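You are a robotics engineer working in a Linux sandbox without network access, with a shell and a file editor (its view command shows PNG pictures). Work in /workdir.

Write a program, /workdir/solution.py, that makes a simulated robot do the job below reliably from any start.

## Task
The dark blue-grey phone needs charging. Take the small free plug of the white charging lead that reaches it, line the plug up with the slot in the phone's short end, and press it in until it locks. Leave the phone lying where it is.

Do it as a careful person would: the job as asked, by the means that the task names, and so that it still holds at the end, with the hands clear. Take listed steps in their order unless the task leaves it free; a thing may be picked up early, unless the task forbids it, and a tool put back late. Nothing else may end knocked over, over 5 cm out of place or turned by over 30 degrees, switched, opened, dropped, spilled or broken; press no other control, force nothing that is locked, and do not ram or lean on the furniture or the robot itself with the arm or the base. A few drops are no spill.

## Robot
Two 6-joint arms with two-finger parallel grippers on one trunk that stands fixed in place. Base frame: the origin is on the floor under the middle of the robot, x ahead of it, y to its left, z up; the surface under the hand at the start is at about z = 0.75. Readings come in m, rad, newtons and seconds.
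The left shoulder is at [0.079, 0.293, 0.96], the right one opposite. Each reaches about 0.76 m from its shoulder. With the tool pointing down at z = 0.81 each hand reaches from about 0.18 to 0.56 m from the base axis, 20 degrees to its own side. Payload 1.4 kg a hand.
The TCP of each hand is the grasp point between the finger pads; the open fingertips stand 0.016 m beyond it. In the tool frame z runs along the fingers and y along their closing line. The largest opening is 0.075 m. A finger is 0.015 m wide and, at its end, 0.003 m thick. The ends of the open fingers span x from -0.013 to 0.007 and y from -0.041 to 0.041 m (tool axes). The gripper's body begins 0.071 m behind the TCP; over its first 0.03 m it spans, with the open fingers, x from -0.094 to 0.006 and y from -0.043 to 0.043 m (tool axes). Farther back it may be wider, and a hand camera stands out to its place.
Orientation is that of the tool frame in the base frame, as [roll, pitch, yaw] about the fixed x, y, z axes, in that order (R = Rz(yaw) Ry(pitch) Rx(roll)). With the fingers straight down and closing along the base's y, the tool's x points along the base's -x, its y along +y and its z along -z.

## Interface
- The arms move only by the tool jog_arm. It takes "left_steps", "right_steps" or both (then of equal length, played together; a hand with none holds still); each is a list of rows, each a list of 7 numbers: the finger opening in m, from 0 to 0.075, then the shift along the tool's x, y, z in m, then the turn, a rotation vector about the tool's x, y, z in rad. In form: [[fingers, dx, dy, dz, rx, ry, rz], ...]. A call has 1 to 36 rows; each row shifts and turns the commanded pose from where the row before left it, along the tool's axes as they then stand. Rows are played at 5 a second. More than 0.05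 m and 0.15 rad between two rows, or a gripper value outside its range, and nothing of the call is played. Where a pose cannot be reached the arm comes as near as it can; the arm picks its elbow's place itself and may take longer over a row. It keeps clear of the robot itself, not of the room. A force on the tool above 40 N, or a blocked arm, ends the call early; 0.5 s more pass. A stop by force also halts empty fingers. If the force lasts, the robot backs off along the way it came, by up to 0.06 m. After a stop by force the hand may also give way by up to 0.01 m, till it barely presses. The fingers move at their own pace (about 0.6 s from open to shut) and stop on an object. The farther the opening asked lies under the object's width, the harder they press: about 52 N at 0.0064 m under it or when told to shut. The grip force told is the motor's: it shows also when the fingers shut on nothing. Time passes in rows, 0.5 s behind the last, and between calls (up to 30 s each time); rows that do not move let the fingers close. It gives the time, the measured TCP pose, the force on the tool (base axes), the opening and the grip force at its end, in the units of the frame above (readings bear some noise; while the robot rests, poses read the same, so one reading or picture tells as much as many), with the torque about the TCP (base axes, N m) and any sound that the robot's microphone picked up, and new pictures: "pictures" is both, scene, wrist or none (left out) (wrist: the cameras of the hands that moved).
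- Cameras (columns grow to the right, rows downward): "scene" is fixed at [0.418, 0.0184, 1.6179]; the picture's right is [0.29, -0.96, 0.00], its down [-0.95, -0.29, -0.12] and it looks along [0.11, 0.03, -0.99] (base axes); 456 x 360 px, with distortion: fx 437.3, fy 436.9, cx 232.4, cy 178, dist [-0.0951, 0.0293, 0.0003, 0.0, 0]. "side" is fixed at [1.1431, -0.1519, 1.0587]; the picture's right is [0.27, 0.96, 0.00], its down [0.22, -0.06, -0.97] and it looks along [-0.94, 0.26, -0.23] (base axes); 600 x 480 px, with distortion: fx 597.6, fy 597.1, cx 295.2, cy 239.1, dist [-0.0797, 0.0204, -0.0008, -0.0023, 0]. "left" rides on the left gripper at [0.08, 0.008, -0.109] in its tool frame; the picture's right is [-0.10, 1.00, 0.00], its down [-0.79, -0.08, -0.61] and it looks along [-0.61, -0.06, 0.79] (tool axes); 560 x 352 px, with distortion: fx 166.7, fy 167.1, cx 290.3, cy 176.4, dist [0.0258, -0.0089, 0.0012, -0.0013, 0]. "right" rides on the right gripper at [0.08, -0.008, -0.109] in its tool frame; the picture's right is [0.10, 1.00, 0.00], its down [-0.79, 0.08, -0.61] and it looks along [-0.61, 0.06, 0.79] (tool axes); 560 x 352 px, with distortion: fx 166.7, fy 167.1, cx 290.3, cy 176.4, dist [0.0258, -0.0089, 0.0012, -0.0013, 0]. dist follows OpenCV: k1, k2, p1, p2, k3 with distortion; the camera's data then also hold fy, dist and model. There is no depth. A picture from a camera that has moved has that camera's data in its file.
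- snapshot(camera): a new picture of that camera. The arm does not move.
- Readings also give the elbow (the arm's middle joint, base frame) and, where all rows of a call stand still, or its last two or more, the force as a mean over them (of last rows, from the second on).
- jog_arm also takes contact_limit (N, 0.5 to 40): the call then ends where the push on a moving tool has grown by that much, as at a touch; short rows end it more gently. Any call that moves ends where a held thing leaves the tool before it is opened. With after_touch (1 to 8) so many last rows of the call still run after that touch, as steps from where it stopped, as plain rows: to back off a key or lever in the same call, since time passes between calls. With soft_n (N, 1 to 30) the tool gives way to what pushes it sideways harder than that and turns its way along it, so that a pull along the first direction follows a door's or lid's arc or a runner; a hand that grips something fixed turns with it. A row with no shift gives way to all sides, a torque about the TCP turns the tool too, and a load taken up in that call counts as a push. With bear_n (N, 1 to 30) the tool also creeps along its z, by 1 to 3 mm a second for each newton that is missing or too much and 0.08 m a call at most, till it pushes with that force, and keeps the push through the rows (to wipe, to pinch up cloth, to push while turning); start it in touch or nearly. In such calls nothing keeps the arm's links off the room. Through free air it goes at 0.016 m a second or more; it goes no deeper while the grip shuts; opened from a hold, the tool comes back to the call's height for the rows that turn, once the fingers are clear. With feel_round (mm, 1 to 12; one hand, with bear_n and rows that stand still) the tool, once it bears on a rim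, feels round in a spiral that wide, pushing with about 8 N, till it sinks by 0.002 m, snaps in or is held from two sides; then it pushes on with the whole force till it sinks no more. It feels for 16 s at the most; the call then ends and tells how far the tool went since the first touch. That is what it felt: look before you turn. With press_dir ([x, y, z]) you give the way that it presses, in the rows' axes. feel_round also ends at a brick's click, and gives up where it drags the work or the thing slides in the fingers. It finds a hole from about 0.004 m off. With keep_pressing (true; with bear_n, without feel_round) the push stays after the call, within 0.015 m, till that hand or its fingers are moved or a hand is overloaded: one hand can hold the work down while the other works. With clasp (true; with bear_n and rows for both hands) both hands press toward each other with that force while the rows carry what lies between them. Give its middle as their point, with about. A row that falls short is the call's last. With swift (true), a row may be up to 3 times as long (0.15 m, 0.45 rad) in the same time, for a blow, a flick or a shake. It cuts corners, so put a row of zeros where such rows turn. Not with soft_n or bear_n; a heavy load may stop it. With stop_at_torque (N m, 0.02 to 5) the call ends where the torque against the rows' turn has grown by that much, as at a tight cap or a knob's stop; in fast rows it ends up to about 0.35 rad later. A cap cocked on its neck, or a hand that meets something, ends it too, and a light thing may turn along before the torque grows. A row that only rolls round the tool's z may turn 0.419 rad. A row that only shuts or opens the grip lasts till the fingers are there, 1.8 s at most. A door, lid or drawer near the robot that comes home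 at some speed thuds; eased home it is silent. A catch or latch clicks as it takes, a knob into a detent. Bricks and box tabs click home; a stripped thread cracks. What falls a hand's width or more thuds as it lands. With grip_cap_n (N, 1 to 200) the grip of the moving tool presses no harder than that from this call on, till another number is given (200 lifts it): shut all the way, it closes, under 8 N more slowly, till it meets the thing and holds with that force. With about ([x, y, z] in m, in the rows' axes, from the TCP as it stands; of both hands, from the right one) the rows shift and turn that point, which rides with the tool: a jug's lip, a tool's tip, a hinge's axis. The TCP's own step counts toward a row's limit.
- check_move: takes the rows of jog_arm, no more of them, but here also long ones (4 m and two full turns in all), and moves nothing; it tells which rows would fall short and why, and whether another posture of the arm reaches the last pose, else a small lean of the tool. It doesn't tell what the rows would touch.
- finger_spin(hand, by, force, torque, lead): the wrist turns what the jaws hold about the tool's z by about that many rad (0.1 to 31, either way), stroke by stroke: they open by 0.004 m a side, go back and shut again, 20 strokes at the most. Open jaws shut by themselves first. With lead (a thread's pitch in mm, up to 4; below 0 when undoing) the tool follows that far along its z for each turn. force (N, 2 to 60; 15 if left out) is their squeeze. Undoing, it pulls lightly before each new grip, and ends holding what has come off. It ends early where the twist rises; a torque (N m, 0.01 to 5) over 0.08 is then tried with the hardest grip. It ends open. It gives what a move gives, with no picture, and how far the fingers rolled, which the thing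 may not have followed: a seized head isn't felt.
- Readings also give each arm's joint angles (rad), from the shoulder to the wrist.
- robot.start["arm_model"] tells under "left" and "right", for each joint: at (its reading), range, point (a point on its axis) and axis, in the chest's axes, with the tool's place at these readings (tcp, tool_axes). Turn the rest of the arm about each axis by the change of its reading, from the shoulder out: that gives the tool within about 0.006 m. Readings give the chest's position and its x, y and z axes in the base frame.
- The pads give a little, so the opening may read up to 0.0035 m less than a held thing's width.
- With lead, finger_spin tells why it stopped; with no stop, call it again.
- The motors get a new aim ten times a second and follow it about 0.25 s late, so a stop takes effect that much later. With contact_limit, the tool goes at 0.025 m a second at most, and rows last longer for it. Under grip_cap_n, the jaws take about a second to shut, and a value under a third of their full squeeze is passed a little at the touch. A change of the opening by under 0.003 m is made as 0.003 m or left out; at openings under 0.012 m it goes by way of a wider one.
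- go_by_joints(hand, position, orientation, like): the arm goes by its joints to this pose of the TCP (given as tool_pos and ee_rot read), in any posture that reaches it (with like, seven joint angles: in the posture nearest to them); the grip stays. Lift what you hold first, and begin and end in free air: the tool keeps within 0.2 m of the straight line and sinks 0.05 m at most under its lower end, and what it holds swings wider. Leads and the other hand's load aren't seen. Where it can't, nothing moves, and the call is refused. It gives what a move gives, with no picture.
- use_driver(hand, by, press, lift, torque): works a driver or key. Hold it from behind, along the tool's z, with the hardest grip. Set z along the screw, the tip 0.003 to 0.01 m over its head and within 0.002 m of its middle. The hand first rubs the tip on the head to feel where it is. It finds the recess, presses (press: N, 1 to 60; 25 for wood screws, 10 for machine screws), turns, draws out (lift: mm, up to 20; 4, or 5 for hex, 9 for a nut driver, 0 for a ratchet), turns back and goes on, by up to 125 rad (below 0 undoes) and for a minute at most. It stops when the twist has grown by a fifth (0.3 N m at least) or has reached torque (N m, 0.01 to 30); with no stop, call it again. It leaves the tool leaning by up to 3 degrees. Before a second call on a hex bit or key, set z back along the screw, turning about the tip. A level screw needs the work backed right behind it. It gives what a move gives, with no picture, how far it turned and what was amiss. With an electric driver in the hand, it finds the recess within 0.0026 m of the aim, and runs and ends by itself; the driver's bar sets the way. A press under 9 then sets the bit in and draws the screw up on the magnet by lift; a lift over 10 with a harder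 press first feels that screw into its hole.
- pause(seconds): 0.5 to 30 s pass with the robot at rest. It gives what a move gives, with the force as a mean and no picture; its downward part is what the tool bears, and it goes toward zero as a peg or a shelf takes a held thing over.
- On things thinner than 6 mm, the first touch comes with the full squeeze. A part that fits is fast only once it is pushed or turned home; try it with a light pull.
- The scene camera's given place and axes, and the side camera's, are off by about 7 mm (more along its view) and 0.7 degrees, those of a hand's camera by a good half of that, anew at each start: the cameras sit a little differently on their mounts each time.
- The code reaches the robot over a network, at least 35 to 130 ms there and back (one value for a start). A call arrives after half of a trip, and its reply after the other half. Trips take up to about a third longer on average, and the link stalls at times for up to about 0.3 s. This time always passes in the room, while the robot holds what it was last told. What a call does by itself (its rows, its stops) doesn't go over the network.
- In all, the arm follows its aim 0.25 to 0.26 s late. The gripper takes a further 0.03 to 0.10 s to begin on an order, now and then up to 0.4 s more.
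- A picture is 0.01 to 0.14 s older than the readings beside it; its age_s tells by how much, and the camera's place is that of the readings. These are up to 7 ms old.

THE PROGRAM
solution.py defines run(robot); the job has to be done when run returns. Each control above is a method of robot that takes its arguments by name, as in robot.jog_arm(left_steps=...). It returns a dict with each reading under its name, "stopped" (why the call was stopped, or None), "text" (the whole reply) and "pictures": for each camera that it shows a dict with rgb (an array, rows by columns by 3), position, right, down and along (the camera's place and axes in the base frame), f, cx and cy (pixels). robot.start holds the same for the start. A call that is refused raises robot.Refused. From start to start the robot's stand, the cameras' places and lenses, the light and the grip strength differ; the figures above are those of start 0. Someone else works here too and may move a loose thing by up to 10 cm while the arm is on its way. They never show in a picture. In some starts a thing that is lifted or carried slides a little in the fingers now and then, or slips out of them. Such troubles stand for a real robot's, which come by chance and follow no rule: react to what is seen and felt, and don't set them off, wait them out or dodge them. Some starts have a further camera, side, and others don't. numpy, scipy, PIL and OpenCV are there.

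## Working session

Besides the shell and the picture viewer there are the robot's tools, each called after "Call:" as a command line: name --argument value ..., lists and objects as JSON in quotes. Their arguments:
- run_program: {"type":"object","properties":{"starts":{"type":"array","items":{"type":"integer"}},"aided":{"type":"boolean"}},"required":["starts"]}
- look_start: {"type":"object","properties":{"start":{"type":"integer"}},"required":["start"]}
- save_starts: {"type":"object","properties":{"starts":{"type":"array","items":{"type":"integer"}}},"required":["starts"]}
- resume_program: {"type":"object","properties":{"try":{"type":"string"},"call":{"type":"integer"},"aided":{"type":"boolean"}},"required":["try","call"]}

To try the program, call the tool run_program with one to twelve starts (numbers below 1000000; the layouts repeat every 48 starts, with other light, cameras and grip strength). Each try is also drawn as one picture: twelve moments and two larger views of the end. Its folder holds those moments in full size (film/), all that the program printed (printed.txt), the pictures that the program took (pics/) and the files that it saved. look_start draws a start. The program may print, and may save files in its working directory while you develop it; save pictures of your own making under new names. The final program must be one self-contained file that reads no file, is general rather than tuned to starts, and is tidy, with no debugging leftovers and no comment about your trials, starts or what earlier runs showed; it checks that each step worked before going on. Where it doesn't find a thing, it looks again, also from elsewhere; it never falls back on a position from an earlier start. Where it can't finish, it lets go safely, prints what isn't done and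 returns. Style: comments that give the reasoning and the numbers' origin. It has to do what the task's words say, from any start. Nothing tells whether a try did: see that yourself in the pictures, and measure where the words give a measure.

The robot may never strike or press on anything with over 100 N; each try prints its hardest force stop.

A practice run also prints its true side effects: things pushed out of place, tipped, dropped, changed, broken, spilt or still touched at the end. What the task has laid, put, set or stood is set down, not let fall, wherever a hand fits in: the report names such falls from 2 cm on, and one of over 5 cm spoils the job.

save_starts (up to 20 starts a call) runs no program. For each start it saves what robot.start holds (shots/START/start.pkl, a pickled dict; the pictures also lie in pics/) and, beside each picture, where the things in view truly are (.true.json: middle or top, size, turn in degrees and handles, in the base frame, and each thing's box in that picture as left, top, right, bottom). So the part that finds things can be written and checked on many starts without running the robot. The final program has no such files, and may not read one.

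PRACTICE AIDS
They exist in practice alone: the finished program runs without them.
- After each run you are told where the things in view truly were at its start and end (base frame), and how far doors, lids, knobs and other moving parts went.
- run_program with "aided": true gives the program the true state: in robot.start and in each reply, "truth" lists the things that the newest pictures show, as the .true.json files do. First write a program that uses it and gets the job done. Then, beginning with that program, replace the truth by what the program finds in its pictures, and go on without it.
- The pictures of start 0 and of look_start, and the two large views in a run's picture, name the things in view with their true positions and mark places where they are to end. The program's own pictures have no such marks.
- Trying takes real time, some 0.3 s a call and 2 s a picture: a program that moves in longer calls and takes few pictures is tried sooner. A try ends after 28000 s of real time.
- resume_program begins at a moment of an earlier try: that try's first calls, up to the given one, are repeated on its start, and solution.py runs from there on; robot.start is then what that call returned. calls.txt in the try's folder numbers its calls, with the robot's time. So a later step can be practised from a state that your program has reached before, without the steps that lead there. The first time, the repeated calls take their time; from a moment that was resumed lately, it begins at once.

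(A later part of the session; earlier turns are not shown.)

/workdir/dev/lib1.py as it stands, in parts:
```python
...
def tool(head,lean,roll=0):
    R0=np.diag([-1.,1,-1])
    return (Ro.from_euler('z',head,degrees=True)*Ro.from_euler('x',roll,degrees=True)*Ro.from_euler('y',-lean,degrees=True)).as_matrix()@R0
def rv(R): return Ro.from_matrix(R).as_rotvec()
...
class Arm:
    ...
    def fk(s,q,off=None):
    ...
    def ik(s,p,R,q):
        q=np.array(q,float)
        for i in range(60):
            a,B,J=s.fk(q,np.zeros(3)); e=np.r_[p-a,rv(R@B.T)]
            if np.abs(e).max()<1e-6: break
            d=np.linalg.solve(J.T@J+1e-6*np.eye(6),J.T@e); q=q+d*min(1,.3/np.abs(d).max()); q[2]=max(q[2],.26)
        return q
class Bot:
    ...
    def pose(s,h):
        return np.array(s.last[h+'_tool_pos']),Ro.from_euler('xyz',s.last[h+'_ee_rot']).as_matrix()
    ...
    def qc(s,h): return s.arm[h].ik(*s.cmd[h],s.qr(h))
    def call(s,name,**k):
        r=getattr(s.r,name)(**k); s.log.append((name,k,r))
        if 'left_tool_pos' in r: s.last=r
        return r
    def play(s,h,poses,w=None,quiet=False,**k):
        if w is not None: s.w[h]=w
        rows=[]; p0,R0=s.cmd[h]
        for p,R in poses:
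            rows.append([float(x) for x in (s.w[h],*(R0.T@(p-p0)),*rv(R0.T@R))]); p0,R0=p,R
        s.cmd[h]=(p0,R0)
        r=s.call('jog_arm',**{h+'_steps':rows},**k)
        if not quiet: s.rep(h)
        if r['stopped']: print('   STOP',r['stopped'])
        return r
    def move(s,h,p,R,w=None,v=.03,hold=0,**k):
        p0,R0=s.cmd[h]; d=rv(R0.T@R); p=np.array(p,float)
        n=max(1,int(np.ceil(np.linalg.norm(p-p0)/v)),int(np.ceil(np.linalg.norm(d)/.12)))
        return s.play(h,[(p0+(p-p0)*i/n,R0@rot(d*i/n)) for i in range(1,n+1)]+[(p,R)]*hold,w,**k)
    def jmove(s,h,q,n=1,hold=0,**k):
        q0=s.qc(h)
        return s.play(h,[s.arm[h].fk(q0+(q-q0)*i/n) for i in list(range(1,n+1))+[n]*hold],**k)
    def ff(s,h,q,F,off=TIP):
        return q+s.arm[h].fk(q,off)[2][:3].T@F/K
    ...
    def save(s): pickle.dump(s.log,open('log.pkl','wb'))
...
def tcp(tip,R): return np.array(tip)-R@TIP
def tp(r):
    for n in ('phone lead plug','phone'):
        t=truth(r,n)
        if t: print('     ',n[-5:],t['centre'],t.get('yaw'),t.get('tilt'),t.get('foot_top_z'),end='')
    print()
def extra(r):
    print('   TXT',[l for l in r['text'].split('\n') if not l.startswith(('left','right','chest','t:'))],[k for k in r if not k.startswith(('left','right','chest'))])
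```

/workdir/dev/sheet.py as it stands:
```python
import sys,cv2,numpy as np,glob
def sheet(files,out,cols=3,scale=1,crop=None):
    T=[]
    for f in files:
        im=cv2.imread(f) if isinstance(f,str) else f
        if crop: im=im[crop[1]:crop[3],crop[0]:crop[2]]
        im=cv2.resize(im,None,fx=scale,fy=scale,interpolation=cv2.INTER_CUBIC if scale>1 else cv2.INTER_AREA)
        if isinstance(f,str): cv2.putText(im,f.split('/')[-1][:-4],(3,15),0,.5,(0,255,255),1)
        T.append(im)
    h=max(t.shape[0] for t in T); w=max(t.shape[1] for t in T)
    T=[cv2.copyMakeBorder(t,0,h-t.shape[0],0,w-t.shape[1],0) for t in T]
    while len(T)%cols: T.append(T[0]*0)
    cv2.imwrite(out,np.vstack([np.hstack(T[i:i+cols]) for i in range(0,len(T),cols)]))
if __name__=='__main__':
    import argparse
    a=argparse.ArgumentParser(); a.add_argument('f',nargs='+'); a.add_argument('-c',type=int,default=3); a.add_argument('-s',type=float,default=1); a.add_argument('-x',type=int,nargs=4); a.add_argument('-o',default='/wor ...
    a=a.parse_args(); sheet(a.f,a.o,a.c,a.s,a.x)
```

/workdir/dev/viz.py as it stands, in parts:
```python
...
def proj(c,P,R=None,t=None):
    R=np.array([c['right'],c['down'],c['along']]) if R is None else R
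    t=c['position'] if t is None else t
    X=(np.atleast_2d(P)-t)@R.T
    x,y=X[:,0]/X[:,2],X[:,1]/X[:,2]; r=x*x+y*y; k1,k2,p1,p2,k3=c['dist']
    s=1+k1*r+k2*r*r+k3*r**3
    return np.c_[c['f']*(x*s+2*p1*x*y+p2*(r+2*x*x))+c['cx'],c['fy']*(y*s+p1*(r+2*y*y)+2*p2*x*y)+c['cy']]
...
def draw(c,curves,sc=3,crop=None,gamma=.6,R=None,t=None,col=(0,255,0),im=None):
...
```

```bash
cd /workdir; cat >> dev/lib1.py <<'E'
PLAY=np.array([.004,.014,.004,.003,.007,.004])
def settle(b,h,p,R,off=TIP,tol=(.0005,.001,.0005),rtol=.012,n=25,verbose=False):
    A=b.arm[h]
    for i in range(n):
        q=b.q(h); qc=b.qc(h); a,B,J=A.fk(q,off); e=np.r_[p-a,rv(R@B.T)]
        if verbose: print('    ',i,(e*1e3).round(1),((q-qc)*1e3).round(0))
        if np.all(np.abs(e[:3])<tol) and np.abs(e[3:]).max()<rtol: break
        d=np.linalg.solve(J,e)
        if abs(d[1])<.008:
            W=np.r_[1,1,1,.06,.06,.06]; use=[0,2,3,4,5]
            d=np.zeros(6); d[use]=np.linalg.lstsq(J[:,use]*W[:,None],e*W,rcond=None)[0]
            new=qc+.8*d; new[1]=q[1]+np.clip(qc[1]-q[1],-.006,.006)
        else:
            new=qc+.8*d
            s=np.sign(d[1]); new[1]=s*max(s*new[1],s*(q[1]+d[1])+PLAY[1])
        b.jmove(h,new,1,quiet=True)
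    print('  settled',i,(e*1e3).round(1))
E
cat > dev/e7.py <<'E'
def run(robot):
    ph=np.array([.53,.013,.754])
    R=tool(90,40); g=np.array([ph[0],ph[1]-.073-.035,.755]); RL=tool(15,35)
    b=Bot(robot,{'right':(tcp(g,R),R),'left':(tcp([.45,.22,.88],RL),RL)})
    try:
        RL=tool(-20,28); h=np.array([ph[0],ph[1]+.035,.759])
        b.move('left',tcp(h+[0,0,.05],RL),RL,.012)
        b.move('left',tcp(h+[0,0,-.012],RL),RL,v=.01)
        q=b.q('left')
        for fy in (0,-3,-5,-7,-9,-11):
            print('fy',fy)
            r=b.jmove('left',b.ff('left',q,np.array([0,fy,-15.])),8 if fy==0 else 2,2)
            if b.pose('left')[0][1]<b.arm['left'].fk(q)[0][1]-.006 or r['stopped']: break
        b.jmove('left',b.ff('left',b.q('left'),np.array([0,-3,-15.])),2,2,pictures='wrist'); tp(b.last)
        R=tool(89,38); rng=np.random.default_rng(1)
        for k in range(8):
            settle(b,'right',g+[0,0,.012]+rng.normal(0,.003,3),R,verbose=k<2)
            if k>=4:
                r=b.call('snapshot',camera='right'); p,Q=b.pose('right'); print(p+Q@TIP,end=''); tp(r)
    finally: b.save()
E
cat dev/lib1.py dev/e7.py > solution.py
```

```text
(no output)
```

Call:
resume_program --try "006_start9" --call 37 --aided true

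```text
start 9: the program ran to its end; ended at 147 s after 75 calls; force stops 0; side effects: phone is still touched; phone lead plug is still touched; picture: runs/010_start9/film.png
truly, at the start (base frame, m): phone lead plug middle [0.59, 0.08, 0.753], turned -90.0 degrees; phone middle [0.53, 0.013, 0.754], turned -180.0 degrees; ink pad middle [0.534, -0.447, 0.757], turned -94.0 degrees
truly, at the end (base frame, m): phone lead plug middle [0.53, -0.098, 0.767], turned 0.0 degrees; phone middle [0.525, -0.009, 0.754], turned 179.0 degrees; phone lead middle [0.816, -0.171, 0.755]; ink pad middle [0.534, -0.447, 0.757], turned -94.0 degrees; ink pad lid middle [0.61, -0.453, 0.753], turned to 179.5 degrees (shut 0.0, open 180.0); storage box lid middle [0.687, 0.366, 0.827], turned to 182.3 degrees (shut 0.0, open 182.0); rubber stamp middle [0.75, -0.43, 0.789], turned -82.0 degrees
truly, parts that move: storage box lid turns from 0 (shut) to 182 (open) degrees: 182.3 at the start, 182.3 to 182.3 on the way, 182.3 at the end; ink pad lid turns from 0 (shut) to 180 (open) degrees: 179.5 at the start, 179.5 to 179.5 on the way, 179.5 at the end
05. -26.] F [-2.6, 6.0, 12.4] w 0.0122
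8 l t 94.3 p [0.5237 0.0273 0.7725] e [ 61.3 -16.3  64. ] rot [-3.091, 0.519, 2.789] dq [-16. -93. -51. -90.  53. -13.] F [2.2, 1.3, 14.0] w 0.0119
       plug [0.533, -0.1, 0.758] 1.0 92 [0.754, 0.762]      phone [0.525, -0.008, 0.754] 179.0 90 [0.75, 0.759]
     0 [ -0.8   1.9   7.5 -34.7   5.4 -15.1] [ 1. -9. -7.  8.  2.  4.]
     1 [  1.1   2.2   5.3 -13.8  -1.   -4.2] [-5. 20.  6. -3. -6. -3.]
     2 [  1.5  -0.3   1.   -3.9  -6.7 -10.6] [ -4.   8.   1.   7. -10. -11.]
     3 [ 0.3 -0.8 -0.1 -3.9 -5.1 -2.3] [ -3.   4.   5.   2. -13.  -7.]
  settled 3 [ 0.3 -0.8 -0.1 -3.9 -5.1 -2.3]
     0 [-4.6 -0.6  0.2 -3.9 -5.1 -2.3] [ -3.   4.   5.   2. -13.  -7.]
     1 [-2.5 -1.1 -1.1  5.2  1.2  2.7] [ 0. 22. -7.  7. -5. -1.]
     2 [-0.3  0.7  1.3  7.1 -6.2  4.1] [ 0.  6. -3.  2.  1.  5.]
     3 [ 0.6  0.5  1.5  7.1 -6.9 -0.5] [ 2.  6.  1. -0.  6.  7.]
     4 [ 0.6  0.4  1.2  3.1 -5.3 -4.3] [ 2.  5.  6. -3.  7.  4.]
     5 [ 0.5  0.7  1.3  3.1 -5.3 -2.3] [ 2.  5. 11. -7.  9.  5.]
     6 [ 0.7  1.   0.9  2.1 -8.4 -2.8] [ 0.  6. 11. -4.  8.  3.]
     7 [ 0.5  0.   0.5  1.1 -6.8 -3.5] [ 1.  5. 13. -5.  8.  2.]
     8 [ 0.5 -0.1  0.4  1.1 -6.8 -5.5] [ 1.  6. 12. -2.  8. -0.]
     9 [-2.6 -2.2 -3.3 -4.7  4.5 -5.8] [ 2. 19. -7.  8.  4. -3.]
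     10 [-2.8 -1.4 -1.7 -5.7  2.9  1. ] [  2.   7. -10.   2.   1.   1.]
     11 [  2.4   0.5   1.   -0.2 -16.2   1.1] [ 1.  7. -7.  9. -1.  4.]
     12 [-0.4 -0.3  0.5 -3.9 -5.1 -0.3] [ 0.  7. -6.  3. -5.  6.]
     13 [-0.6 -0.9  0.6 -3.8 -2.8 -6.5] [ 0.  8. -7.  0. -8.  2.]
     14 [ 0.2 -1.   0.   0.2 -1.3 -3.2] [  2.  17. -10.   3.  -8.   2.]
  settled 14 [ 0.2 -1.   0.   0.2 -1.3 -3.2]
  settled 9 [-0.4  0.9 -0.4  0.2  1.3 -0.3]
  settled 12 [-0.  -0.3 -0.2  0.2  1.3 -1.3]
  settled 2 [ 0.2  0.5 -0.   3.  -9.2 -0.4]
[ 0.5276 -0.096   0.7656]       plug [0.528, -0.102, 0.763] 0.0 90 [0.76, 0.767]      phone [0.525, -0.009, 0.754] 179.0 90 [0.75, 0.759]
  settled 6 [ 0.1 -0.3 -0.  -1.7  6.8  4. ]
[ 0.5317 -0.0946  0.7661]       plug [0.532, -0.101, 0.764] 0.0 90 [0.76, 0.767]      phone [0.525, -0.009, 0.754] 179.0 90 [0.75, 0.759]
  settled 3 [ 0.3  0.2  0.4  1.2 -1.3 -2.2]
[ 0.5274 -0.096   0.7666]       plug [0.528, -0.102, 0.764] 1.0 90 [0.761, 0.767]      phone [0.525, -0.009, 0.754] 179.0 90 [0.75, 0.759]
  settled 14 [ 0.  -0.1  0.5 -1.8 -0.3  6.5]
[ 0.5291 -0.0911  0.7695]       plug [0.53, -0.098, 0.767] 0.0 90 [0.764, 0.77]      phone [0.525, -0.009, 0.754] 179.0 90 [0.75, 0.759]
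```

```bash
cd /workdir; cat $(ls -d runs/* | tail -1)/printed.txt | cut -c1-190 | head -20
```

```text
1 l t 82.6 p [0.5285 0.0503 0.83  ] e [1.4 1.2 4.5] rot [3.138, 0.496, 2.8] dq [-1. -9. -1.  3.  7.  5.] F [-8.4, 5.5, 0.3] w 0.0119
2 l t 84.6 p [0.5303 0.0487 0.7749] e [ 3.2 -0.4 11.4] rot [3.14, 0.503, 2.799] dq [ -1. -21.  -6.  13.   6.   4.] F [-0.5, 0.1, 2.9] w 0.0119
fy 0
3 l t 87.2 p [0.5277 0.0504 0.7718] e [ 60.4 -31.1  63.5] rot [3.137, 0.492, 2.796] dq [  -0.  -94.  -52. -116.   10.   -2.] F [-0.6, 0.8, 14.5] w 0.0116
fy -3
4 l t 88.7 p [0.5274 0.0476 0.7724] e [ 57.7 -13.1  60.4] rot [-3.14, 0.497, 2.796] dq [-15. -92. -44. -86.  54. -13.] F [0.6, 3.0, 15.0] w 0.0116
fy -5
5 l t 90.1 p [0.5277 0.0469 0.7725] e [56.8  0.1 57.6] rot [-3.138, 0.499, 2.798] dq [-26. -89. -40. -64.  86. -21.] F [-2.3, 5.5, 13.8] w 0.0116
fy -7
6 l t 91.5 p [0.5275 0.0456 0.7728] e [55.8 12.7 54.5] rot [-3.134, 0.501, 2.797] dq [-36. -88. -35. -43. 115. -30.] F [0.1, 5.3, 14.5] w 0.0116
fy -9
7 l t 92.9 p [0.5238 0.0263 0.7731] e [51.6  7.3 51. ] rot [-3.08, 0.52, 2.794] dq [-28. -81. -30. -49. 105. -26.] F [-2.6, 6.0, 12.4] w 0.0122
8 l t 94.3 p [0.5237 0.0273 0.7725] e [ 61.3 -16.3  64. ] rot [-3.091, 0.519, 2.789] dq [-16. -93. -51. -90.  53. -13.] F [2.2, 1.3, 14.0] w 0.0119
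       plug [0.533, -0.1, 0.758] 1.0 92 [0.754, 0.762]      phone [0.525, -0.008, 0.754] 179.0 90 [0.75, 0.759]
     0 [ -0.8   1.9   7.5 -34.7   5.4 -15.1] [ 1. -9. -7.  8.  2.  4.]
     1 [  1.1   2.2   5.3 -13.8  -1.   -4.2] [-5. 20.  6. -3. -6. -3.]
     2 [  1.5  -0.3   1.   -3.9  -6.7 -10.6] [ -4.   8.   1.   7. -10. -11.]
     3 [ 0.3 -0.8 -0.1 -3.9 -5.1 -2.3] [ -3.   4.   5.   2. -13.  -7.]
  settled 3 [ 0.3 -0.8 -0.1 -3.9 -5.1 -2.3]
     0 [-4.6 -0.6  0.2 -3.9 -5.1 -2.3] [ -3.   4.   5.   2. -13.  -7.]
```

```bash
cd /workdir; cat > dev/e8.py <<'E'
def run(robot):
    ph=np.array([.53,.013,.754])
    R=tool(90,40); g=np.array([ph[0],ph[1]-.073-.035,.755]); RL=tool(15,35)
    b=Bot(robot,{'right':(tcp(g,R),R),'left':(tcp([.45,.22,.88],RL),RL)})
    try:
        RL=tool(-20,28); h=np.array([ph[0],ph[1]+.035,.759])
        b.move('left',tcp(h+[0,0,.05],RL),RL,.012)
        b.move('left',tcp(h+[0,0,-.012],RL),RL,v=.01)
        ql=b.q('left')
        b.jmove('left',b.ff('left',ql,np.array([0,-4,-16.])),8,2)
        R=tool(89,38); A=b.arm['right']
        t=np.array([.5295,-.0721,.7566])
        settle(b,'right',t+[0,-.005,.002],R,tol=(.001,.002,.001))
        settle(b,'right',t,R,tol=(.0004,.001,.0004)); tp(b.call('snapshot',camera='right'))
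        off=TIP+R.T@[0,.01,.003]
        bias=b.qc('right')-b.q('right'); q=b.q('right'); p0,R0=b.pose('right')
        for f,dy in [(0,.002),(1,.002),(2,.002),(3,.002),(4,.002),(6,.002),(8,.002),(10,.002),(12,.002),(14,.002),(16,.002)]:
            y=b.pose('right')[0][1]+dy
            qh=A.ik(np.array([p0[0],y,p0[2]]),R0,q)
            r=b.jmove('right',b.ff('right',qh,np.array([0,f,0.]),off)+bias,2,1,pictures='wrist' if f%4==0 else 'none'); print(f,end=''); tp(r); extra(r)
            if r['stopped'] or 'click' in r['text']: break
        tp(b.call('snapshot',camera='side'))
    finally: b.save()
E
cat dev/lib1.py dev/e8.py > solution.py
```

```text
(no output)
```

Call:
resume_program --try "006_start9" --call 37 --aided true

```text
start 9: the program ran to its end; ended at 106 s after 25 calls; force stops 0; side effects: phone is still touched; phone lead plug is still touched; picture: runs/011_start9/film.png
truly, at the start (base frame, m): phone lead plug middle [0.59, 0.08, 0.753], turned -90.0 degrees; phone middle [0.53, 0.013, 0.754], turned -180.0 degrees; ink pad middle [0.534, -0.447, 0.757], turned -94.0 degrees
truly, at the end (base frame, m): phone lead plug middle [0.529, -0.077, 0.754], turned -1.0 degrees; phone middle [0.53, 0.013, 0.754], turned 180.0 degrees; phone lead middle [0.818, -0.169, 0.755]; storage box lid middle [0.687, 0.366, 0.827], turned to 182.3 degrees (shut 0.0, open 182.0); ink pad lid middle [0.61, -0.453, 0.753], turned to 179.5 degrees (shut 0.0, open 180.0); rubber stamp middle [0.75, -0.43, 0.789], turned -82.0 degrees
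truly, parts that move: storage box lid turns from 0 (shut) to 182 (open) degrees: 182.3 at the start, 182.3 to 182.3 on the way, 182.3 at the end; ink pad lid turns from 0 (shut) to 180 (open) degrees: 179.5 at the start, 179.5 to 179.5 on the way, 179.5 at the end
]      phone [0.53, 0.013, 0.754] -180.0 90 [0.75, 0.759]
   TXT [] ['stopped', 'text', 't', 'truth', 'pictures']
18 r t 100.9 p [ 0.5269 -0.0721  0.7731] e [  1.6 -24.   -6.8] rot [3.126, 0.662, -1.604] dq [-27.   3.  -0.  41.  58.  -3.] F [-5.8, -5.1, 1.0] w 0.0107
4       plug [0.529, -0.077, 0.754] -1.0 90 [0.751, 0.757]      phone [0.53, 0.013, 0.754] 180.0 90 [0.75, 0.759]
   TXT [] ['stopped', 'text', 't', 'truth', 'pictures']
19 r t 102.1 p [ 0.5269 -0.0715  0.7732] e [  2.6 -35.5 -11.4] rot [3.126, 0.662, -1.606] dq [-39.   3.   5.  55.  89.  -1.] F [-4.5, -7.1, 0.7] w 0.0107
6       plug [0.529, -0.077, 0.754] -1.0 90 [0.751, 0.757]      phone [0.53, 0.013, 0.754] 180.0 90 [0.75, 0.759]
   TXT [] ['stopped', 'text', 't', 'truth', 'pictures']
20 r t 102.9 p [ 0.5269 -0.0715  0.7732] e [  3.9 -47.3 -16.3] rot [3.126, 0.662, -1.606] dq [-52.   4.   9.  71. 120.  -3.] F [-3.9, -6.9, -0.5] w 0.0107
8       plug [0.529, -0.077, 0.754] -1.0 90 [0.751, 0.757]      phone [0.53, 0.013, 0.754] 180.0 90 [0.75, 0.759]
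   TXT [] ['stopped', 'text', 't', 'truth', 'pictures']
21 r t 103.7 p [ 0.5269 -0.0715  0.7732] e [  5.6 -58.4 -21.4] rot [3.126, 0.662, -1.606] dq [-63.   6.  11.  87. 151.  -3.] F [-3.7, -7.7, 0.9] w 0.0107
10       plug [0.529, -0.077, 0.754] -1.0 90 [0.751, 0.757]      phone [0.53, 0.013, 0.754] 180.0 90 [0.75, 0.759]
   TXT [] ['stopped', 'text', 't', 'truth', 'pictures']
22 r t 104.5 p [ 0.5269 -0.0715  0.7732] e [  7.6 -69.4 -26.7] rot [3.126, 0.662, -1.606] dq [-75.   7.  14. 103. 183.  -3.] F [-3.9, -6.9, 0.6] w 0.0107
12       plug [0.529, -0.077, 0.754] -1.0 90 [0.751, 0.757]      phone [0.53, 0.013, 0.754] 180.0 90 [0.75, 0.759]
   TXT [] ['stopped', 'text', 't', 'truth', 'pictures']
23 r t 105.4 p [ 0.5269 -0.0715  0.7732] e [ 10.  -80.2 -32.2] rot [3.126, 0.662, -1.606] dq [-87.   9.  17. 119. 214.  -3.] F [-4.7, -7.6, 0.4] w 0.0107
14       plug [0.529, -0.077, 0.754] -1.0 90 [0.751, 0.758]      phone [0.53, 0.013, 0.754] 180.0 90 [0.75, 0.759]
   TXT [] ['stopped', 'text', 't', 'truth', 'pictures']
24 r t 106.2 p [ 0.5269 -0.0714  0.7732] e [ 12.6 -90.7 -37.8] rot [3.126, 0.662, -1.606] dq [-99.  11.  20. 135. 245.  -3.] F [-4.8, -7.4, 0.1] w 0.0107
16       plug [0.529, -0.077, 0.754] -1.0 90 [0.751, 0.758]      phone [0.53, 0.013, 0.754] 180.0 90 [0.75, 0.759]
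   TXT [] ['stopped', 'text', 't', 'truth', 'pictures']
       plug [0.529, -0.077, 0.754] -1.0 90 [0.751, 0.758]      phone [0.53, 0.013, 0.754] 180.0 90 [0.75, 0.759]
```

```bash
cd /workdir; cat $(ls -d runs/* | tail -1)/printed.txt | cut -c1-190 | head -20
```

```text
1 l t 82.6 p [0.5289 0.0504 0.8303] e [1.8 1.3 4.8] rot [3.138, 0.503, 2.803] dq [ -1. -14.   9.  -9.  10.   7.] F [-8.7, 5.7, 0.4] w 0.0119
2 l t 84.6 p [0.5296 0.0494 0.7748] e [ 2.5  0.3 11.3] rot [3.14, 0.504, 2.803] dq [ -1. -25.   3.   8.   8.   7.] F [1.1, 0.2, 3.6] w 0.0116
3 l t 87.2 p [0.5266 0.0482 0.7725] e [61.4 -8.7 63. ] rot [-3.138, 0.495, 2.796] dq [-21. -96. -49. -77.  67. -22.] F [-1.4, 4.1, 13.9] w 0.0116
  settled 3 [ 0.5  0.5  1.   2.1 -5.2  4.7]
  settled 6 [-0.2 -0.   0.4  0.3  1.3  7.7]
       plug [0.531, -0.08, 0.754] 0.0 90 [0.751, 0.757]      phone [0.53, 0.013, 0.754] -180.0 90 [0.75, 0.759]
14 r t 96.0 p [ 0.5289 -0.077   0.7721] e [ 2.5 -0.7  0.9] rot [3.14, 0.663, -1.597] dq [-3. -1.  0. -8. -1. -1.] F [-3.3, -1.5, 0.6] w 0.0107
0       plug [0.531, -0.08, 0.754] -1.0 90 [0.751, 0.757]      phone [0.53, 0.013, 0.754] -180.0 90 [0.75, 0.759]
   TXT [] ['stopped', 'text', 't', 'truth', 'pictures']
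15 r t 97.2 p [ 0.5275 -0.0747  0.7726] e [ 1.3 -5.2 -0.7] rot [3.135, 0.663, -1.599] dq [-6. -2.  2.  3. 13.  1.] F [-5.8, -1.8, -0.3] w 0.0107
1       plug [0.529, -0.078, 0.754] 0.0 90 [0.751, 0.757]      phone [0.53, 0.013, 0.754] -180.0 90 [0.75, 0.759]
   TXT [] ['stopped', 'text', 't', 'truth', 'pictures']
16 r t 98.4 p [ 0.5271 -0.0738  0.7727] e [  1.1 -12.3  -2.8] rot [3.129, 0.661, -1.602] dq [-14.   1.  -1.  21.  28.  -3.] F [-5.1, -3.9, 0.6] w 0.0107
2       plug [0.529, -0.078, 0.754] -1.0 90 [0.751, 0.757]      phone [0.53, 0.013, 0.754] -180.0 90 [0.75, 0.759]
   TXT [] ['stopped', 'text', 't', 'truth', 'pictures']
17 r t 99.6 p [ 0.5268 -0.0728  0.773 ] e [  1.1 -18.   -4.7] rot [3.128, 0.662, -1.604] dq [-20.  -0.   3.  28.  43.  -1.] F [-5.4, -4.0, 0.5] w 0.0107
3       plug [0.529, -0.077, 0.754] -1.0 90 [0.751, 0.757]      phone [0.53, 0.013, 0.754] -180.0 90 [0.75, 0.759]
   TXT [] ['stopped', 'text', 't', 'truth', 'pictures']
18 r t 100.9 p [ 0.5269 -0.0721  0.7731] e [  1.6 -24.   -6.8] rot [3.126, 0.662, -1.604] dq [-27.   3.  -0.  41.  58.  -3.] F [-5.8, -5.1, 1.0] w 0.0107
4       plug [0.529, -0.077, 0.754] -1.0 90 [0.751, 0.757]      phone [0.53, 0.013, 0.754] 180.0 90 [0.75, 0.759]
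```

```bash
cd /workdir; python3 - <<'E'
import sys; sys.path.insert(0,'dev')
from viz import *
log=pickle.load(open('runs/011_start9/log.pkl','rb'))
print(log[24][2]['text'])
c=log[-1][2]['pictures']['side']; u=proj(c,[.53,-.07,.76])[0].astype(int)
sheet([c['rgb'][:,:,::-1],draw(c,[],8,(u[0]-37,u[1]-30,u[0]+38,u[1]+30)),draw(log[24][2]['pictures']['right'],[],6,(240,120,340,200))],'view/a.png',3)
E
```

```text
t: 106.2
left_tool_pos: [0.5267, 0.048, 0.7724]
left_ee_rot: [-3.138, 0.496, 2.798]
left_wrist_force: [-0.4, 4.6, 15.5]
left_moment: [0.0, -0.11, 0.01]
left_width: 0.0116
left_grip_force: 0.0
left_joint angles: [0.506, 0.925, 0.0, 1.356, 0.37, 1.644, 0.143]
left_elbow: [0.262, 0.1881, 1.1191]
right_tool_pos: [0.5269, -0.0714, 0.7732]
right_ee_rot: [3.126, 0.662, -1.606]
right_wrist_force: [-4.8, -7.4, 0.1]
right_moment: [0.04, -0.07, 0.05]
right_width: 0.0107
right_grip_force: 51.2
right_joint angles: [0.332, 1.007, 0.0, 1.204, 0.677, 0.953, -1.129]
right_elbow: [0.2899, -0.2209, 1.101]
right hand out of reach, approached as far as the arm can: row 1 (row 1: the arm would meet the other arm; short by 0.006 m and 0.017 rad)
right joints allow a turn about the tool's z of: [0.175, 0.0]
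chest position: [-0.0004, -0.0001, 0.9601]
chest axes: [[1.0, 0.0, 0.0003], [0.0, 1.0, 0.0001], [-0.0003, -0.0001, 1.0]]
```

View /workdir/view/a.png

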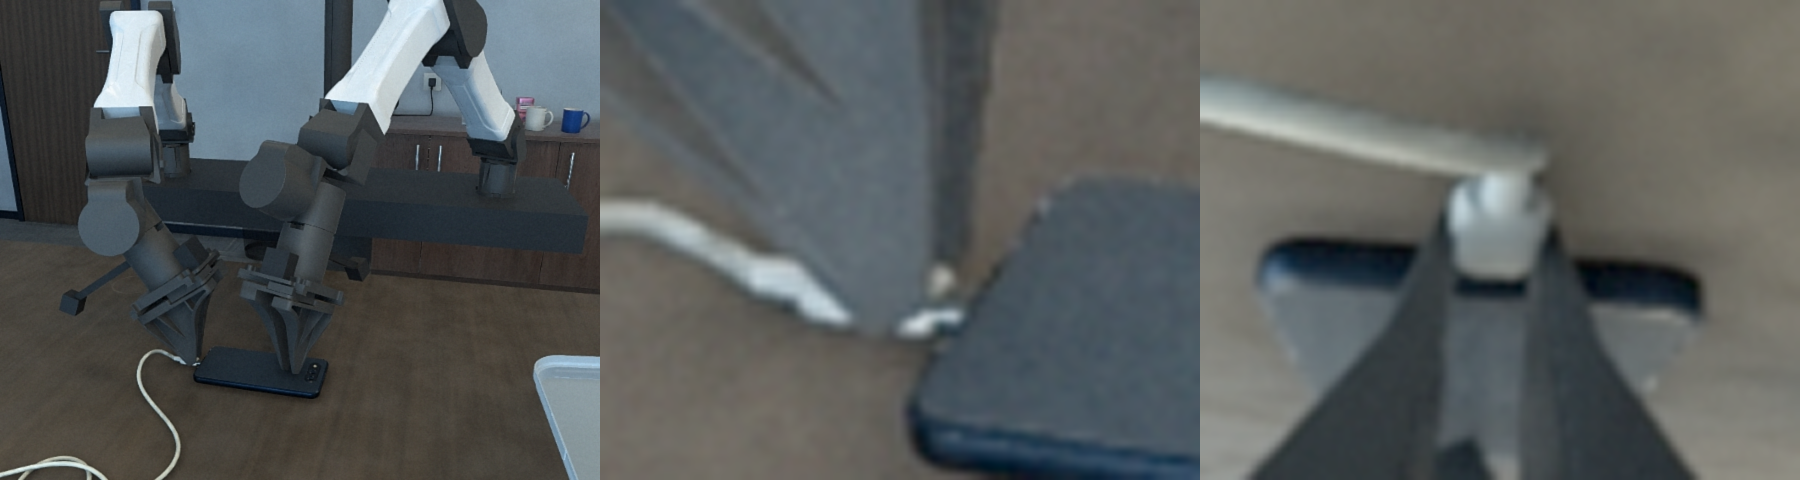

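```bash
cd /workdir; python3 - <<'E'
s=open('dev/lib1.py').read()
s=s.replace("""        if r['stopped']: print('   STOP',r['stopped'])
        return r
    def move""","""        if r['stopped']: print('   STOP',r['stopped'])
        for l in r['text'].split('\\n'):
            if not l.startswith(('left_','right_','chest','t:','left joints','right joints','stop')): print('   TXT',l)
        return r
    def move""")
open('dev/lib1.py','w').write(s)
E
cat > dev/e8.py <<'E'
def run(robot):
    ph=np.array([.53,.013,.754])
    R=tool(90,40); g=np.array([ph[0],ph[1]-.073-.035,.755]); RL=tool(15,35)
    b=Bot(robot,{'right':(tcp(g,R),R),'left':(tcp([.45,.22,.88],RL),RL)})
    try:
        RL=tool(-85,42); h=np.array([ph[0],ph[1]+.045,.759])
        b.move('left',tcp(h+[0,0,.05],RL),RL,.012)
        b.move('left',tcp(h+[0,0,-.012],RL),RL,v=.01)
        ql=b.q('left')
        b.jmove('left',b.ff('left',ql,np.array([0,-5,-18.])),8,2)
        R=tool(89,38); A=b.arm['right']
        t=np.array([.5295,-.0721,.7566])
        settle(b,'right',t+[0,-.005,.002],R,tol=(.001,.002,.001))
        t[1]+=.002
        settle(b,'right',t,R,tol=(.0004,.001,.0004)); tp(b.call('snapshot',camera='right'))
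        off=TIP+R.T@[0,.01,.003]
        bias=b.qc('right')-b.q('right'); q=b.q('right'); p0,R0=b.pose('right'); y0=p0[1]
        for F in [(0,1,0),(0,2,0),(0,3,0),(1,3,0),(2,3,0),(3,3,0),(2,3,1),(2,3,-1),(1,3,2),(1,3,-2),(-1,3,0),(-2,3,0),(0,4,0),(0,6,0),(0,8,0),(0,10,0),(0,12,0),(0,14,0),(0,16,0),(0,18,0)]:
            y=b.pose('right')[0][1]+.001
            qh=A.ik(np.array([p0[0],y,p0[2]]),R0,q)
            r=b.jmove('right',b.ff('right',qh,np.array(F,float),off)+bias,2,1,pictures='wrist' if F[1]%4==0 else 'none'); print(F,end=''); tp(r)
            if r['stopped'] or 'click' in r['text']: break
        tp(b.call('snapshot',camera='side'))
    finally: b.save()
E
cat dev/lib1.py dev/e8.py > solution.py
```

```text
(no output)
```

Call:
resume_program --try "006_start9" --call 37 --aided true

```text
start 9: the program ran to its end; ended at 120 s after 33 calls; force stops 0; side effects: phone is still touched; phone lead plug is still touched; picture: runs/012_start9/film.png
truly, at the start (base frame, m): phone lead plug middle [0.59, 0.08, 0.753], turned -90.0 degrees; phone middle [0.53, 0.013, 0.754], turned -180.0 degrees; ink pad middle [0.534, -0.447, 0.757], turned -94.0 degrees
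truly, at the end (base frame, m): phone lead plug middle [0.534, -0.067, 0.754], turned 0.0 degrees; phone middle [0.529, 0.022, 0.754], turned -180.0 degrees; phone lead middle [0.819, -0.168, 0.755]; storage box lid middle [0.687, 0.366, 0.827], turned to 182.3 degrees (shut 0.0, open 182.0); ink pad lid middle [0.61, -0.453, 0.753], turned to 179.5 degrees (shut 0.0, open 180.0); rubber stamp middle [0.75, -0.43, 0.789], turned -82.0 degrees
truly, parts that move: storage box lid turns from 0 (shut) to 182 (open) degrees: 182.3 at the start, 182.3 to 182.3 on the way, 182.3 at the end; ink pad lid turns from 0 (shut) to 180 (open) degrees: 179.5 at the start, 179.5 to 179.5 on the way, 179.5 at the end
-8.] F [-0.4, -4.6, 0.8] w 0.0107
(-2, 3, 0)       plug [0.534, -0.077, 0.754] -1.0 90 [0.751, 0.757]      phone [0.53, 0.012, 0.754] -180.0 90 [0.75, 0.759]
25 r t 111.5 p [ 0.5312 -0.0723  0.773 ] e [  6.4 -24.8  -4.2] rot [-3.126, 0.665, -1.592] dq [-29.  -4.   3.  23.  68.   3.] F [-0.9, -5.4, 0.9] w 0.0107
(0, 4, 0)       plug [0.534, -0.077, 0.754] -1.0 90 [0.751, 0.757]      phone [0.53, 0.012, 0.754] -180.0 90 [0.75, 0.759]
26 r t 112.7 p [ 0.5311 -0.0718  0.7733] e [  7.3 -35.8  -8.6] rot [-3.126, 0.667, -1.59] dq [-40.  -3.   6.  40.  96.   1.] F [-2.5, -7.6, 0.6] w 0.0107
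(0, 6, 0)       plug [0.534, -0.077, 0.754] -1.0 90 [0.751, 0.757]      phone [0.53, 0.012, 0.754] -180.0 90 [0.75, 0.759]
27 r t 114.0 p [ 0.5309 -0.0707  0.7736] e [  8.5 -46.4 -13.2] rot [-3.126, 0.669, -1.591] dq [-51.  -3.  11.  52. 126.   4.] F [3.7, -7.9, 1.3] w 0.0107
(0, 8, 0)       plug [0.534, -0.077, 0.754] -1.0 90 [0.751, 0.757]      phone [0.53, 0.012, 0.754] -180.0 90 [0.75, 0.759]
28 r t 115.2 p [ 0.5308 -0.0696  0.7738] e [ 10.2 -57.5 -18.2] rot [-3.124, 0.67, -1.586] dq [-63.  -2.  14.  69. 156.  -1.] F [-3.0, -10.9, 1.7] w 0.0107
(0, 10, 0)       plug [0.534, -0.077, 0.754] -1.0 90 [0.751, 0.757]      phone [0.53, 0.012, 0.754] -180.0 90 [0.75, 0.759]
29 r t 116.4 p [ 0.5307 -0.0683  0.7739] e [ 12.1 -68.3 -23.5] rot [-3.126, 0.672, -1.59] dq [-75.  -1.  19.  84. 185.   3.] F [-0.3, -12.3, 1.0] w 0.0107
(0, 12, 0)       plug [0.534, -0.077, 0.754] -1.0 90 [0.751, 0.757]      phone [0.53, 0.012, 0.754] -180.0 90 [0.75, 0.759]
30 r t 117.6 p [ 0.5304 -0.0673  0.7742] e [ 14.2 -79.4 -28.8] rot [-3.126, 0.674, -1.59] dq [-88.  -2.  26.  98. 214.   2.] F [-0.4, -14.8, 0.9] w 0.0107
(0, 14, 0)       plug [0.534, -0.077, 0.754] -1.0 90 [0.751, 0.757]      phone [0.53, 0.013, 0.754] -180.0 90 [0.75, 0.759]
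31 r t 118.9 p [ 0.5308 -0.0654  0.775 ] e [ 17.4 -89.2 -33.8] rot [-3.128, 0.675, -1.588] dq [-99.   4.  18. 124. 243.  -0.] F [8.1, -14.5, 1.2] w 0.0107
(0, 16, 0)       plug [0.534, -0.076, 0.754] -1.0 90 [0.751, 0.757]      phone [0.53, 0.014, 0.754] -180.0 90 [0.75, 0.759]
32 r t 120.1 p [ 0.5302 -0.0566  0.7749] e [ 19.9 -92.8 -39.9] rot [-3.117, 0.68, -1.567] dq [-99.   9.  17. 134. 271.  -2.] F [-6.2, -17.7, -0.3] w 0.0107
(0, 18, 0)       plug [0.534, -0.067, 0.754] 0.0 90 [0.751, 0.757]      phone [0.529, 0.022, 0.754] -180.0 90 [0.75, 0.759]
       plug [0.534, -0.067, 0.754] 0.0 90 [0.751, 0.757]      phone [0.529, 0.022, 0.754] -180.0 90 [0.75, 0.759]
```

```bash
cd /workdir; cat $(ls -d runs/* | tail -1)/printed.txt | cut -c1-150 | head -30
```

```text
1 l t 84.2 p [0.5301 0.069  0.8274] e [0.7 4.  3.2] rot [3.129, 0.729, 1.662] dq [ -5. -18.  20. -12.   9.   5.] F [-6.9, 2.1, 0.5] w 0.0119
2 l t 86.2 p [0.5332 0.0657 0.7741] e [ 3.8  0.7 11.9] rot [3.124, 0.733, 1.655] dq [ -2. -23.  -5.  13.   7.   6.] F [0.2, 0.3, 4.8] w 0.0119
3 l t 88.8 p [0.5305 0.0661 0.7708] e [ 59.8 -15.1  69. ] rot [3.133, 0.724, 1.659] dq [ -27. -107.  -54.  -72.  -48.   -5.] F [-1.8, 4.8, 17.5] w 0.0
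  settled 4 [ 0.2 -0.2  0.3  5.2 -2.9 -0.5]
  settled 4 [-0.3 -0.1  0.4 -1.7  6.8  0. ]
       plug [0.532, -0.079, 0.754] 0.0 90 [0.751, 0.757]      phone [0.53, 0.012, 0.754] -180.0 90 [0.75, 0.759]
13 r t 96.8 p [ 0.5292 -0.0745  0.7726] e [ 3.4 -6.4  2. ] rot [-3.133, 0.668, -1.592] dq [-9. -7.  1.  2. 15.  2.] F [-0.1, -2.5, 1.7] w 0.0107
(0, 1, 0)       plug [0.531, -0.078, 0.754] -1.0 90 [0.751, 0.757]      phone [0.53, 0.012, 0.754] -180.0 90 [0.75, 0.759]
14 r t 98.0 p [ 0.5288 -0.0738  0.7728] e [  3.3 -12.8   0.1] rot [-3.133, 0.668, -1.592] dq [-16.  -9.   7.   9.  31.   1.] F [-2.0, -3.1, 1.4] w 0.0
(0, 2, 0)       plug [0.531, -0.078, 0.754] -1.0 90 [0.751, 0.757]      phone [0.53, 0.012, 0.754] -180.0 90 [0.75, 0.759]
15 r t 99.3 p [ 0.5288 -0.0731  0.7726] e [  3.6 -18.5  -2.3] rot [3.14, 0.667, -1.599] dq [-22.  -1.  -6.  31.  45.   1.] F [-6.8, -4.9, 1.2] w 0.010
(0, 3, 0)       plug [0.531, -0.077, 0.754] -1.0 90 [0.751, 0.757]      phone [0.53, 0.012, 0.754] -180.0 90 [0.75, 0.759]
16 r t 100.5 p [ 0.5292 -0.0732  0.7728] e [ -4.  -19.2  -5.2] rot [3.141, 0.667, -1.599] dq [-21.   1.  -1.  54.  37.   4.] F [-5.1, -4.9, 0.7] w 0.0
(1, 3, 0)       plug [0.531, -0.077, 0.754] -1.0 90 [0.751, 0.757]      phone [0.53, 0.012, 0.754] -180.0 90 [0.75, 0.759]
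17 r t 101.7 p [ 0.53   -0.0732  0.7732] e [-11.1 -19.   -8. ] rot [-3.14, 0.667, -1.597] dq [-18.   5.  -2.  79.  30.   7.] F [0.6, -3.7, 0.9] w 0.01
(2, 3, 0)       plug [0.531, -0.077, 0.754] -1.0 90 [0.751, 0.757]      phone [0.53, 0.012, 0.754] -180.0 90 [0.75, 0.759]
18 r t 103.0 p [ 0.5332 -0.0734  0.7733] e [-15.8 -18.9 -11.4] rot [-3.122, 0.665, -1.586] dq [-16.   8.   1.  92.  29.   8.] F [-4.5, -3.7, 0.6] w 0.
(3, 3, 0)       plug [0.535, -0.077, 0.754] -1.0 90 [0.751, 0.757]      phone [0.53, 0.012, 0.754] -180.0 90 [0.75, 0.759]
19 r t 104.2 p [ 0.5332 -0.0734  0.7734] e [-10.5 -21.1 -12.9] rot [-3.122, 0.665, -1.588] dq [-18.  11.   2.  72.  45.   7.] F [1.0, -2.7, -0.1] w 0.
(2, 3, 1)       plug [0.535, -0.077, 0.754] -1.0 90 [0.751, 0.757]      phone [0.53, 0.012, 0.754] -180.0 90 [0.75, 0.759]
20 r t 105.4 p [ 0.5332 -0.0735  0.7729] e [ -5.3 -16.9  -3.3] rot [-3.121, 0.665, -1.586] dq [-18.  -1.  -5.  61.  29.   5.] F [0.8, -2.2, 2.3] w 0.0
(2, 3, -1)       plug [0.535, -0.077, 0.754] -1.0 90 [0.751, 0.757]      phone [0.53, 0.012, 0.754] -180.0 90 [0.75, 0.759]
21 r t 106.6 p [ 0.5331 -0.073   0.7735] e [ -5.2 -23.  -14.5] rot [-3.119, 0.667, -1.585] dq [-21.  13.   5.  48.  59.   3.] F [-2.1, -3.3, -0.6] w 0
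(1, 3, 2)       plug [0.535, -0.077, 0.754] -1.0 90 [0.751, 0.757]      phone [0.53, 0.012, 0.754] -180.0 90 [0.75, 0.759]
22 r t 107.8 p [ 0.5326 -0.0731  0.7724] e [  4.8 -14.8   4.3] rot [-3.124, 0.663, -1.588] dq [-21.  -9. -12.  35.  31.   2.] F [-5.1, -3.8, 1.5] w 0.
(1, 3, -2)       plug [0.535, -0.077, 0.754] -1.0 90 [0.751, 0.757]      phone [0.53, 0.012, 0.754] -180.0 90 [0.75, 0.759]
23 r t 109.1 p [ 0.5323 -0.0726  0.7729] e [ 15.1 -18.8   0.7] rot [-3.126, 0.665, -1.59] dq [-26.  -2. -13.  -1.  59.  -3.] F [6.0, -2.5, 1.5] w 0.01
(-1, 3, 0)       plug [0.535, -0.077, 0.754] -1.0 90 [0.751, 0.757]      phone [0.53, 0.012, 0.754] -180.0 90 [0.75, 0.759]
24 r t 110.3 p [ 0.5307 -0.0725  0.7729] e [ 21.5 -19.2   3.3] rot [-3.128, 0.663, -1.59] dq [-28.  -9.  -9. -25.  68.  -8.] F [-0.4, -4.6, 0.8] w 0.0
(-2, 3, 0)       plug [0.534, -0.077, 0.754] -1.0 90 [0.751, 0.757]      phone [0.53, 0.012, 0.754] -180.0 90 [0.75, 0.759]
```

```bash
cd /workdir; cat > dev/e9.py <<'E'
def run(robot):
    b=Bot(robot); ph=np.array([.53,.013,.754]); pl=np.array([.59,.08,.753])
    def cam(h,c,head,lean):
        R=tool(head,lean); p=np.array(c)-R@[.08,.008 if h=='left' else -.008,-.109]
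        b.move(h,p,R,.075,v=.03); settle(b,h,p,R,np.zeros(3),tol=(.002,.002,.002),rtol=.03,n=5); b.call('snapshot',camera=h)
    try:
        cam('right',[.53,-.17,.86],90,40)
        cam('right',[.53,-.12,.80],90,58)
        cam('right',[.53,-.10,.785],90,62)
        cam('right',[.53,-.088,.78],90,64)
        cam('right',[.53,-.12,.78],90,64)
        cam('right',[.53,-.17,.86],90,40)
        b.move('right',[.35,-.25,.92],tool(30,20))
        cam('left',[.57,.18,.87],-70,40)
        cam('left',[.58,.13,.795],-80,62)
        cam('left',[.59,.115,.782],-85,66)
        cam('left',[.57,.18,.87],-70,40)
        cam('left',[.56,.11,.82],-45,50)
    finally: b.save()
E
cat dev/lib1.py dev/e9.py > solution.py
```

```text
(no output)
```

Call:
run_program --starts '[9]'

```text
start 9: the program ran to its end; ended at 35 s after 39 calls; force stops 0; side effects: none; picture: runs/013_start9/film.png
truly, at the start (base frame, m): phone lead plug middle [0.59, 0.08, 0.753], turned -90.0 degrees; phone middle [0.53, 0.013, 0.754], turned -180.0 degrees; ink pad middle [0.534, -0.447, 0.757], turned -94.0 degrees
truly, at the end (base frame, m): phone lead plug middle [0.59, 0.08, 0.753], turned -90.0 degrees; phone middle [0.53, 0.013, 0.754], turned -180.0 degrees; phone lead middle [0.853, -0.147, 0.755]; ink pad middle [0.534, -0.447, 0.757], turned -94.0 degrees; storage box lid middle [0.687, 0.366, 0.827], turned to 182.3 degrees (shut 0.0, open 182.0); ink pad lid middle [0.61, -0.453, 0.753], turned to 179.5 degrees (shut 0.0, open 180.0); power box lid middle [1.093, 0.029, 0.756], turned to -0.0 degrees (shut 0.0, open 88.0)
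truly, parts that move: ink pad lid turns from 0 (shut) to 180 (open) degrees: 179.5 at the start, 179.5 to 179.5 on the way, 179.5 at the end; storage box lid turns from 0 (shut) to 182 (open) degrees: 182.3 at the start, 182.3 to 182.3 on the way, 182.3 at the end; power box lid turns from 0 (shut) to 88 (open) degrees: -0 at the start, -0 to -0 on the way, -0 at the end
1 r t 3.6 p [ 0.5212 -0.0372  0.8323] e [-0.8  1.5  4.4] rot [-3.13, 0.696, -1.569] dq [  5. -18.  16. -12.   8.  11.] F [-5.4, -1.6, 0.6] w 0.0751
  settled 1 [ 0.2  0.4 -0.3 -1.9 -2.7 -2.1]
4 r t 5.8 p [0.5269 0.0125 0.8183] e [ 4.9 -2.3  8.2] rot [-3.103, 1.012, -1.539] dq [ -6. -12. -10.  15.   4. -14.] F [2.9, -0.3, 2.4] w 0.0751
  settled 1 [ 0.9  0.1  1.3 -1.7 -3.   2.5]
7 r t 7.5 p [0.5262 0.0318 0.8105] e [ 4.2 -2.   6. ] rot [-3.115, 1.082, -1.554] dq [ -5. -10.  -5.   6.   5.  -3.] F [-8.4, -2.3, 3.1] w 0.0751
  settled 1 [-0.9  0.3  0.2  0.1  3.1 -1. ]
10 r t 9.5 p [0.5258 0.0432 0.8097] e [ 3.8 -1.8  5.6] rot [-3.103, 1.117, -1.545] dq [ -4. -14.   5.  -6.   8.  -1.] F [-9.0, -3.8, 2.2] w 0.0751
  settled 1 [ 0.4  1.4  1.3  1.  -2.5  0.2]
13 r t 11.5 p [0.5206 0.0128 0.7946] e [-1.4 -0.2 -9.5] rot [3.105, 1.103, -1.611] dq [ 3. 19. -5. -0. 11.  8.] F [7.7, 3.9, -5.3] w 0.0751
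  settled 1 [ 0.4 -0.4 -0.3  0.  -0.7 -0.2]
16 r t 13.8 p [ 0.5181 -0.0414  0.8188] e [-3.9 -2.7 -9.1] rot [3.108, 0.7, -1.599] dq [ -5.  11.  17.  -8. -11.   6.] F [4.8, 0.4, -1.5] w 0.0751
  settled 1 [ 1.5 -0.2 -0.8  0.1 -1.2 -0.8]
19 r t 17.4 p [ 0.353  -0.2488  0.9184] e [ 3.   1.2 -1.6] rot [3.135, 0.349, -2.609] dq [ -1.  16. -10.  -3.  -9. -10.] F [0.2, 0.5, -1.0] w 0.0751
20 l t 20.6 p [0.6088 0.0534 0.8458] e [ 1.4 -0.4  7.9] rot [3.128, 0.698, 1.915] dq [  2.  -5. -19.  15.   9.   3.] F [-11.1, 2.8, -0.7] w 0.0751
  settled 1 [ 0.5  0.  -0.3 -3.  -0.8 -0.4]
23 l t 23.0 p [ 0.5965 -0.0016  0.8123] e [ 1.1  1.6 -2.2] rot [3.129, 1.077, 1.735] dq [-2.  4. -3.  3.  5. -9.] F [9.3, -3.3, -2.0] w 0.0751
  settled 2 [ 0.6 -0.9  1.3 -0.9 -6.7  1.3]
27 l t 25.6 p [ 0.5951 -0.0144  0.8187] e [1.6 2.9 8. ] rot [3.131, 1.15, 1.661] dq [ -4. -25.  17.  -2.   9.   7.] F [-9.8, 2.7, 1.6] w 0.0751
  settled 1 [ 0.3 -0.9  1.5 -2.8 -1.7 -2.7]
30 l t 28.1 p [0.6076 0.0517 0.8352] e [ 0.2 -2.1 -2.7] rot [3.14, 0.705, 1.908] dq [ 1.  6.  1. -9. -9. -7.] F [7.9, -3.0, -0.8] w 0.0751
  settled 4 [-1.1  0.4 -7.  -0.5  1.1 -3.2]
37 l t 34.1 p [0.6511 0.0101 0.8186] e [1.4 1.2 7.4] rot [3.135, 0.885, 2.344] dq [ -4. -16.  10.  -5.  -9.  -7.] F [-5.7, 2.2, 1.1] w 0.0751
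  settled 1 [ 0.7 -1.5  0.9  1.8 -4.2  0.2]
```

```bash
cd /workdir; d=$(ls -d runs/* | tail -1); python3 dev/sheet.py $(ls $d/pics/*.png | grep -v 000_) -c 4 -s 0.8
```

```text
(no output)
```

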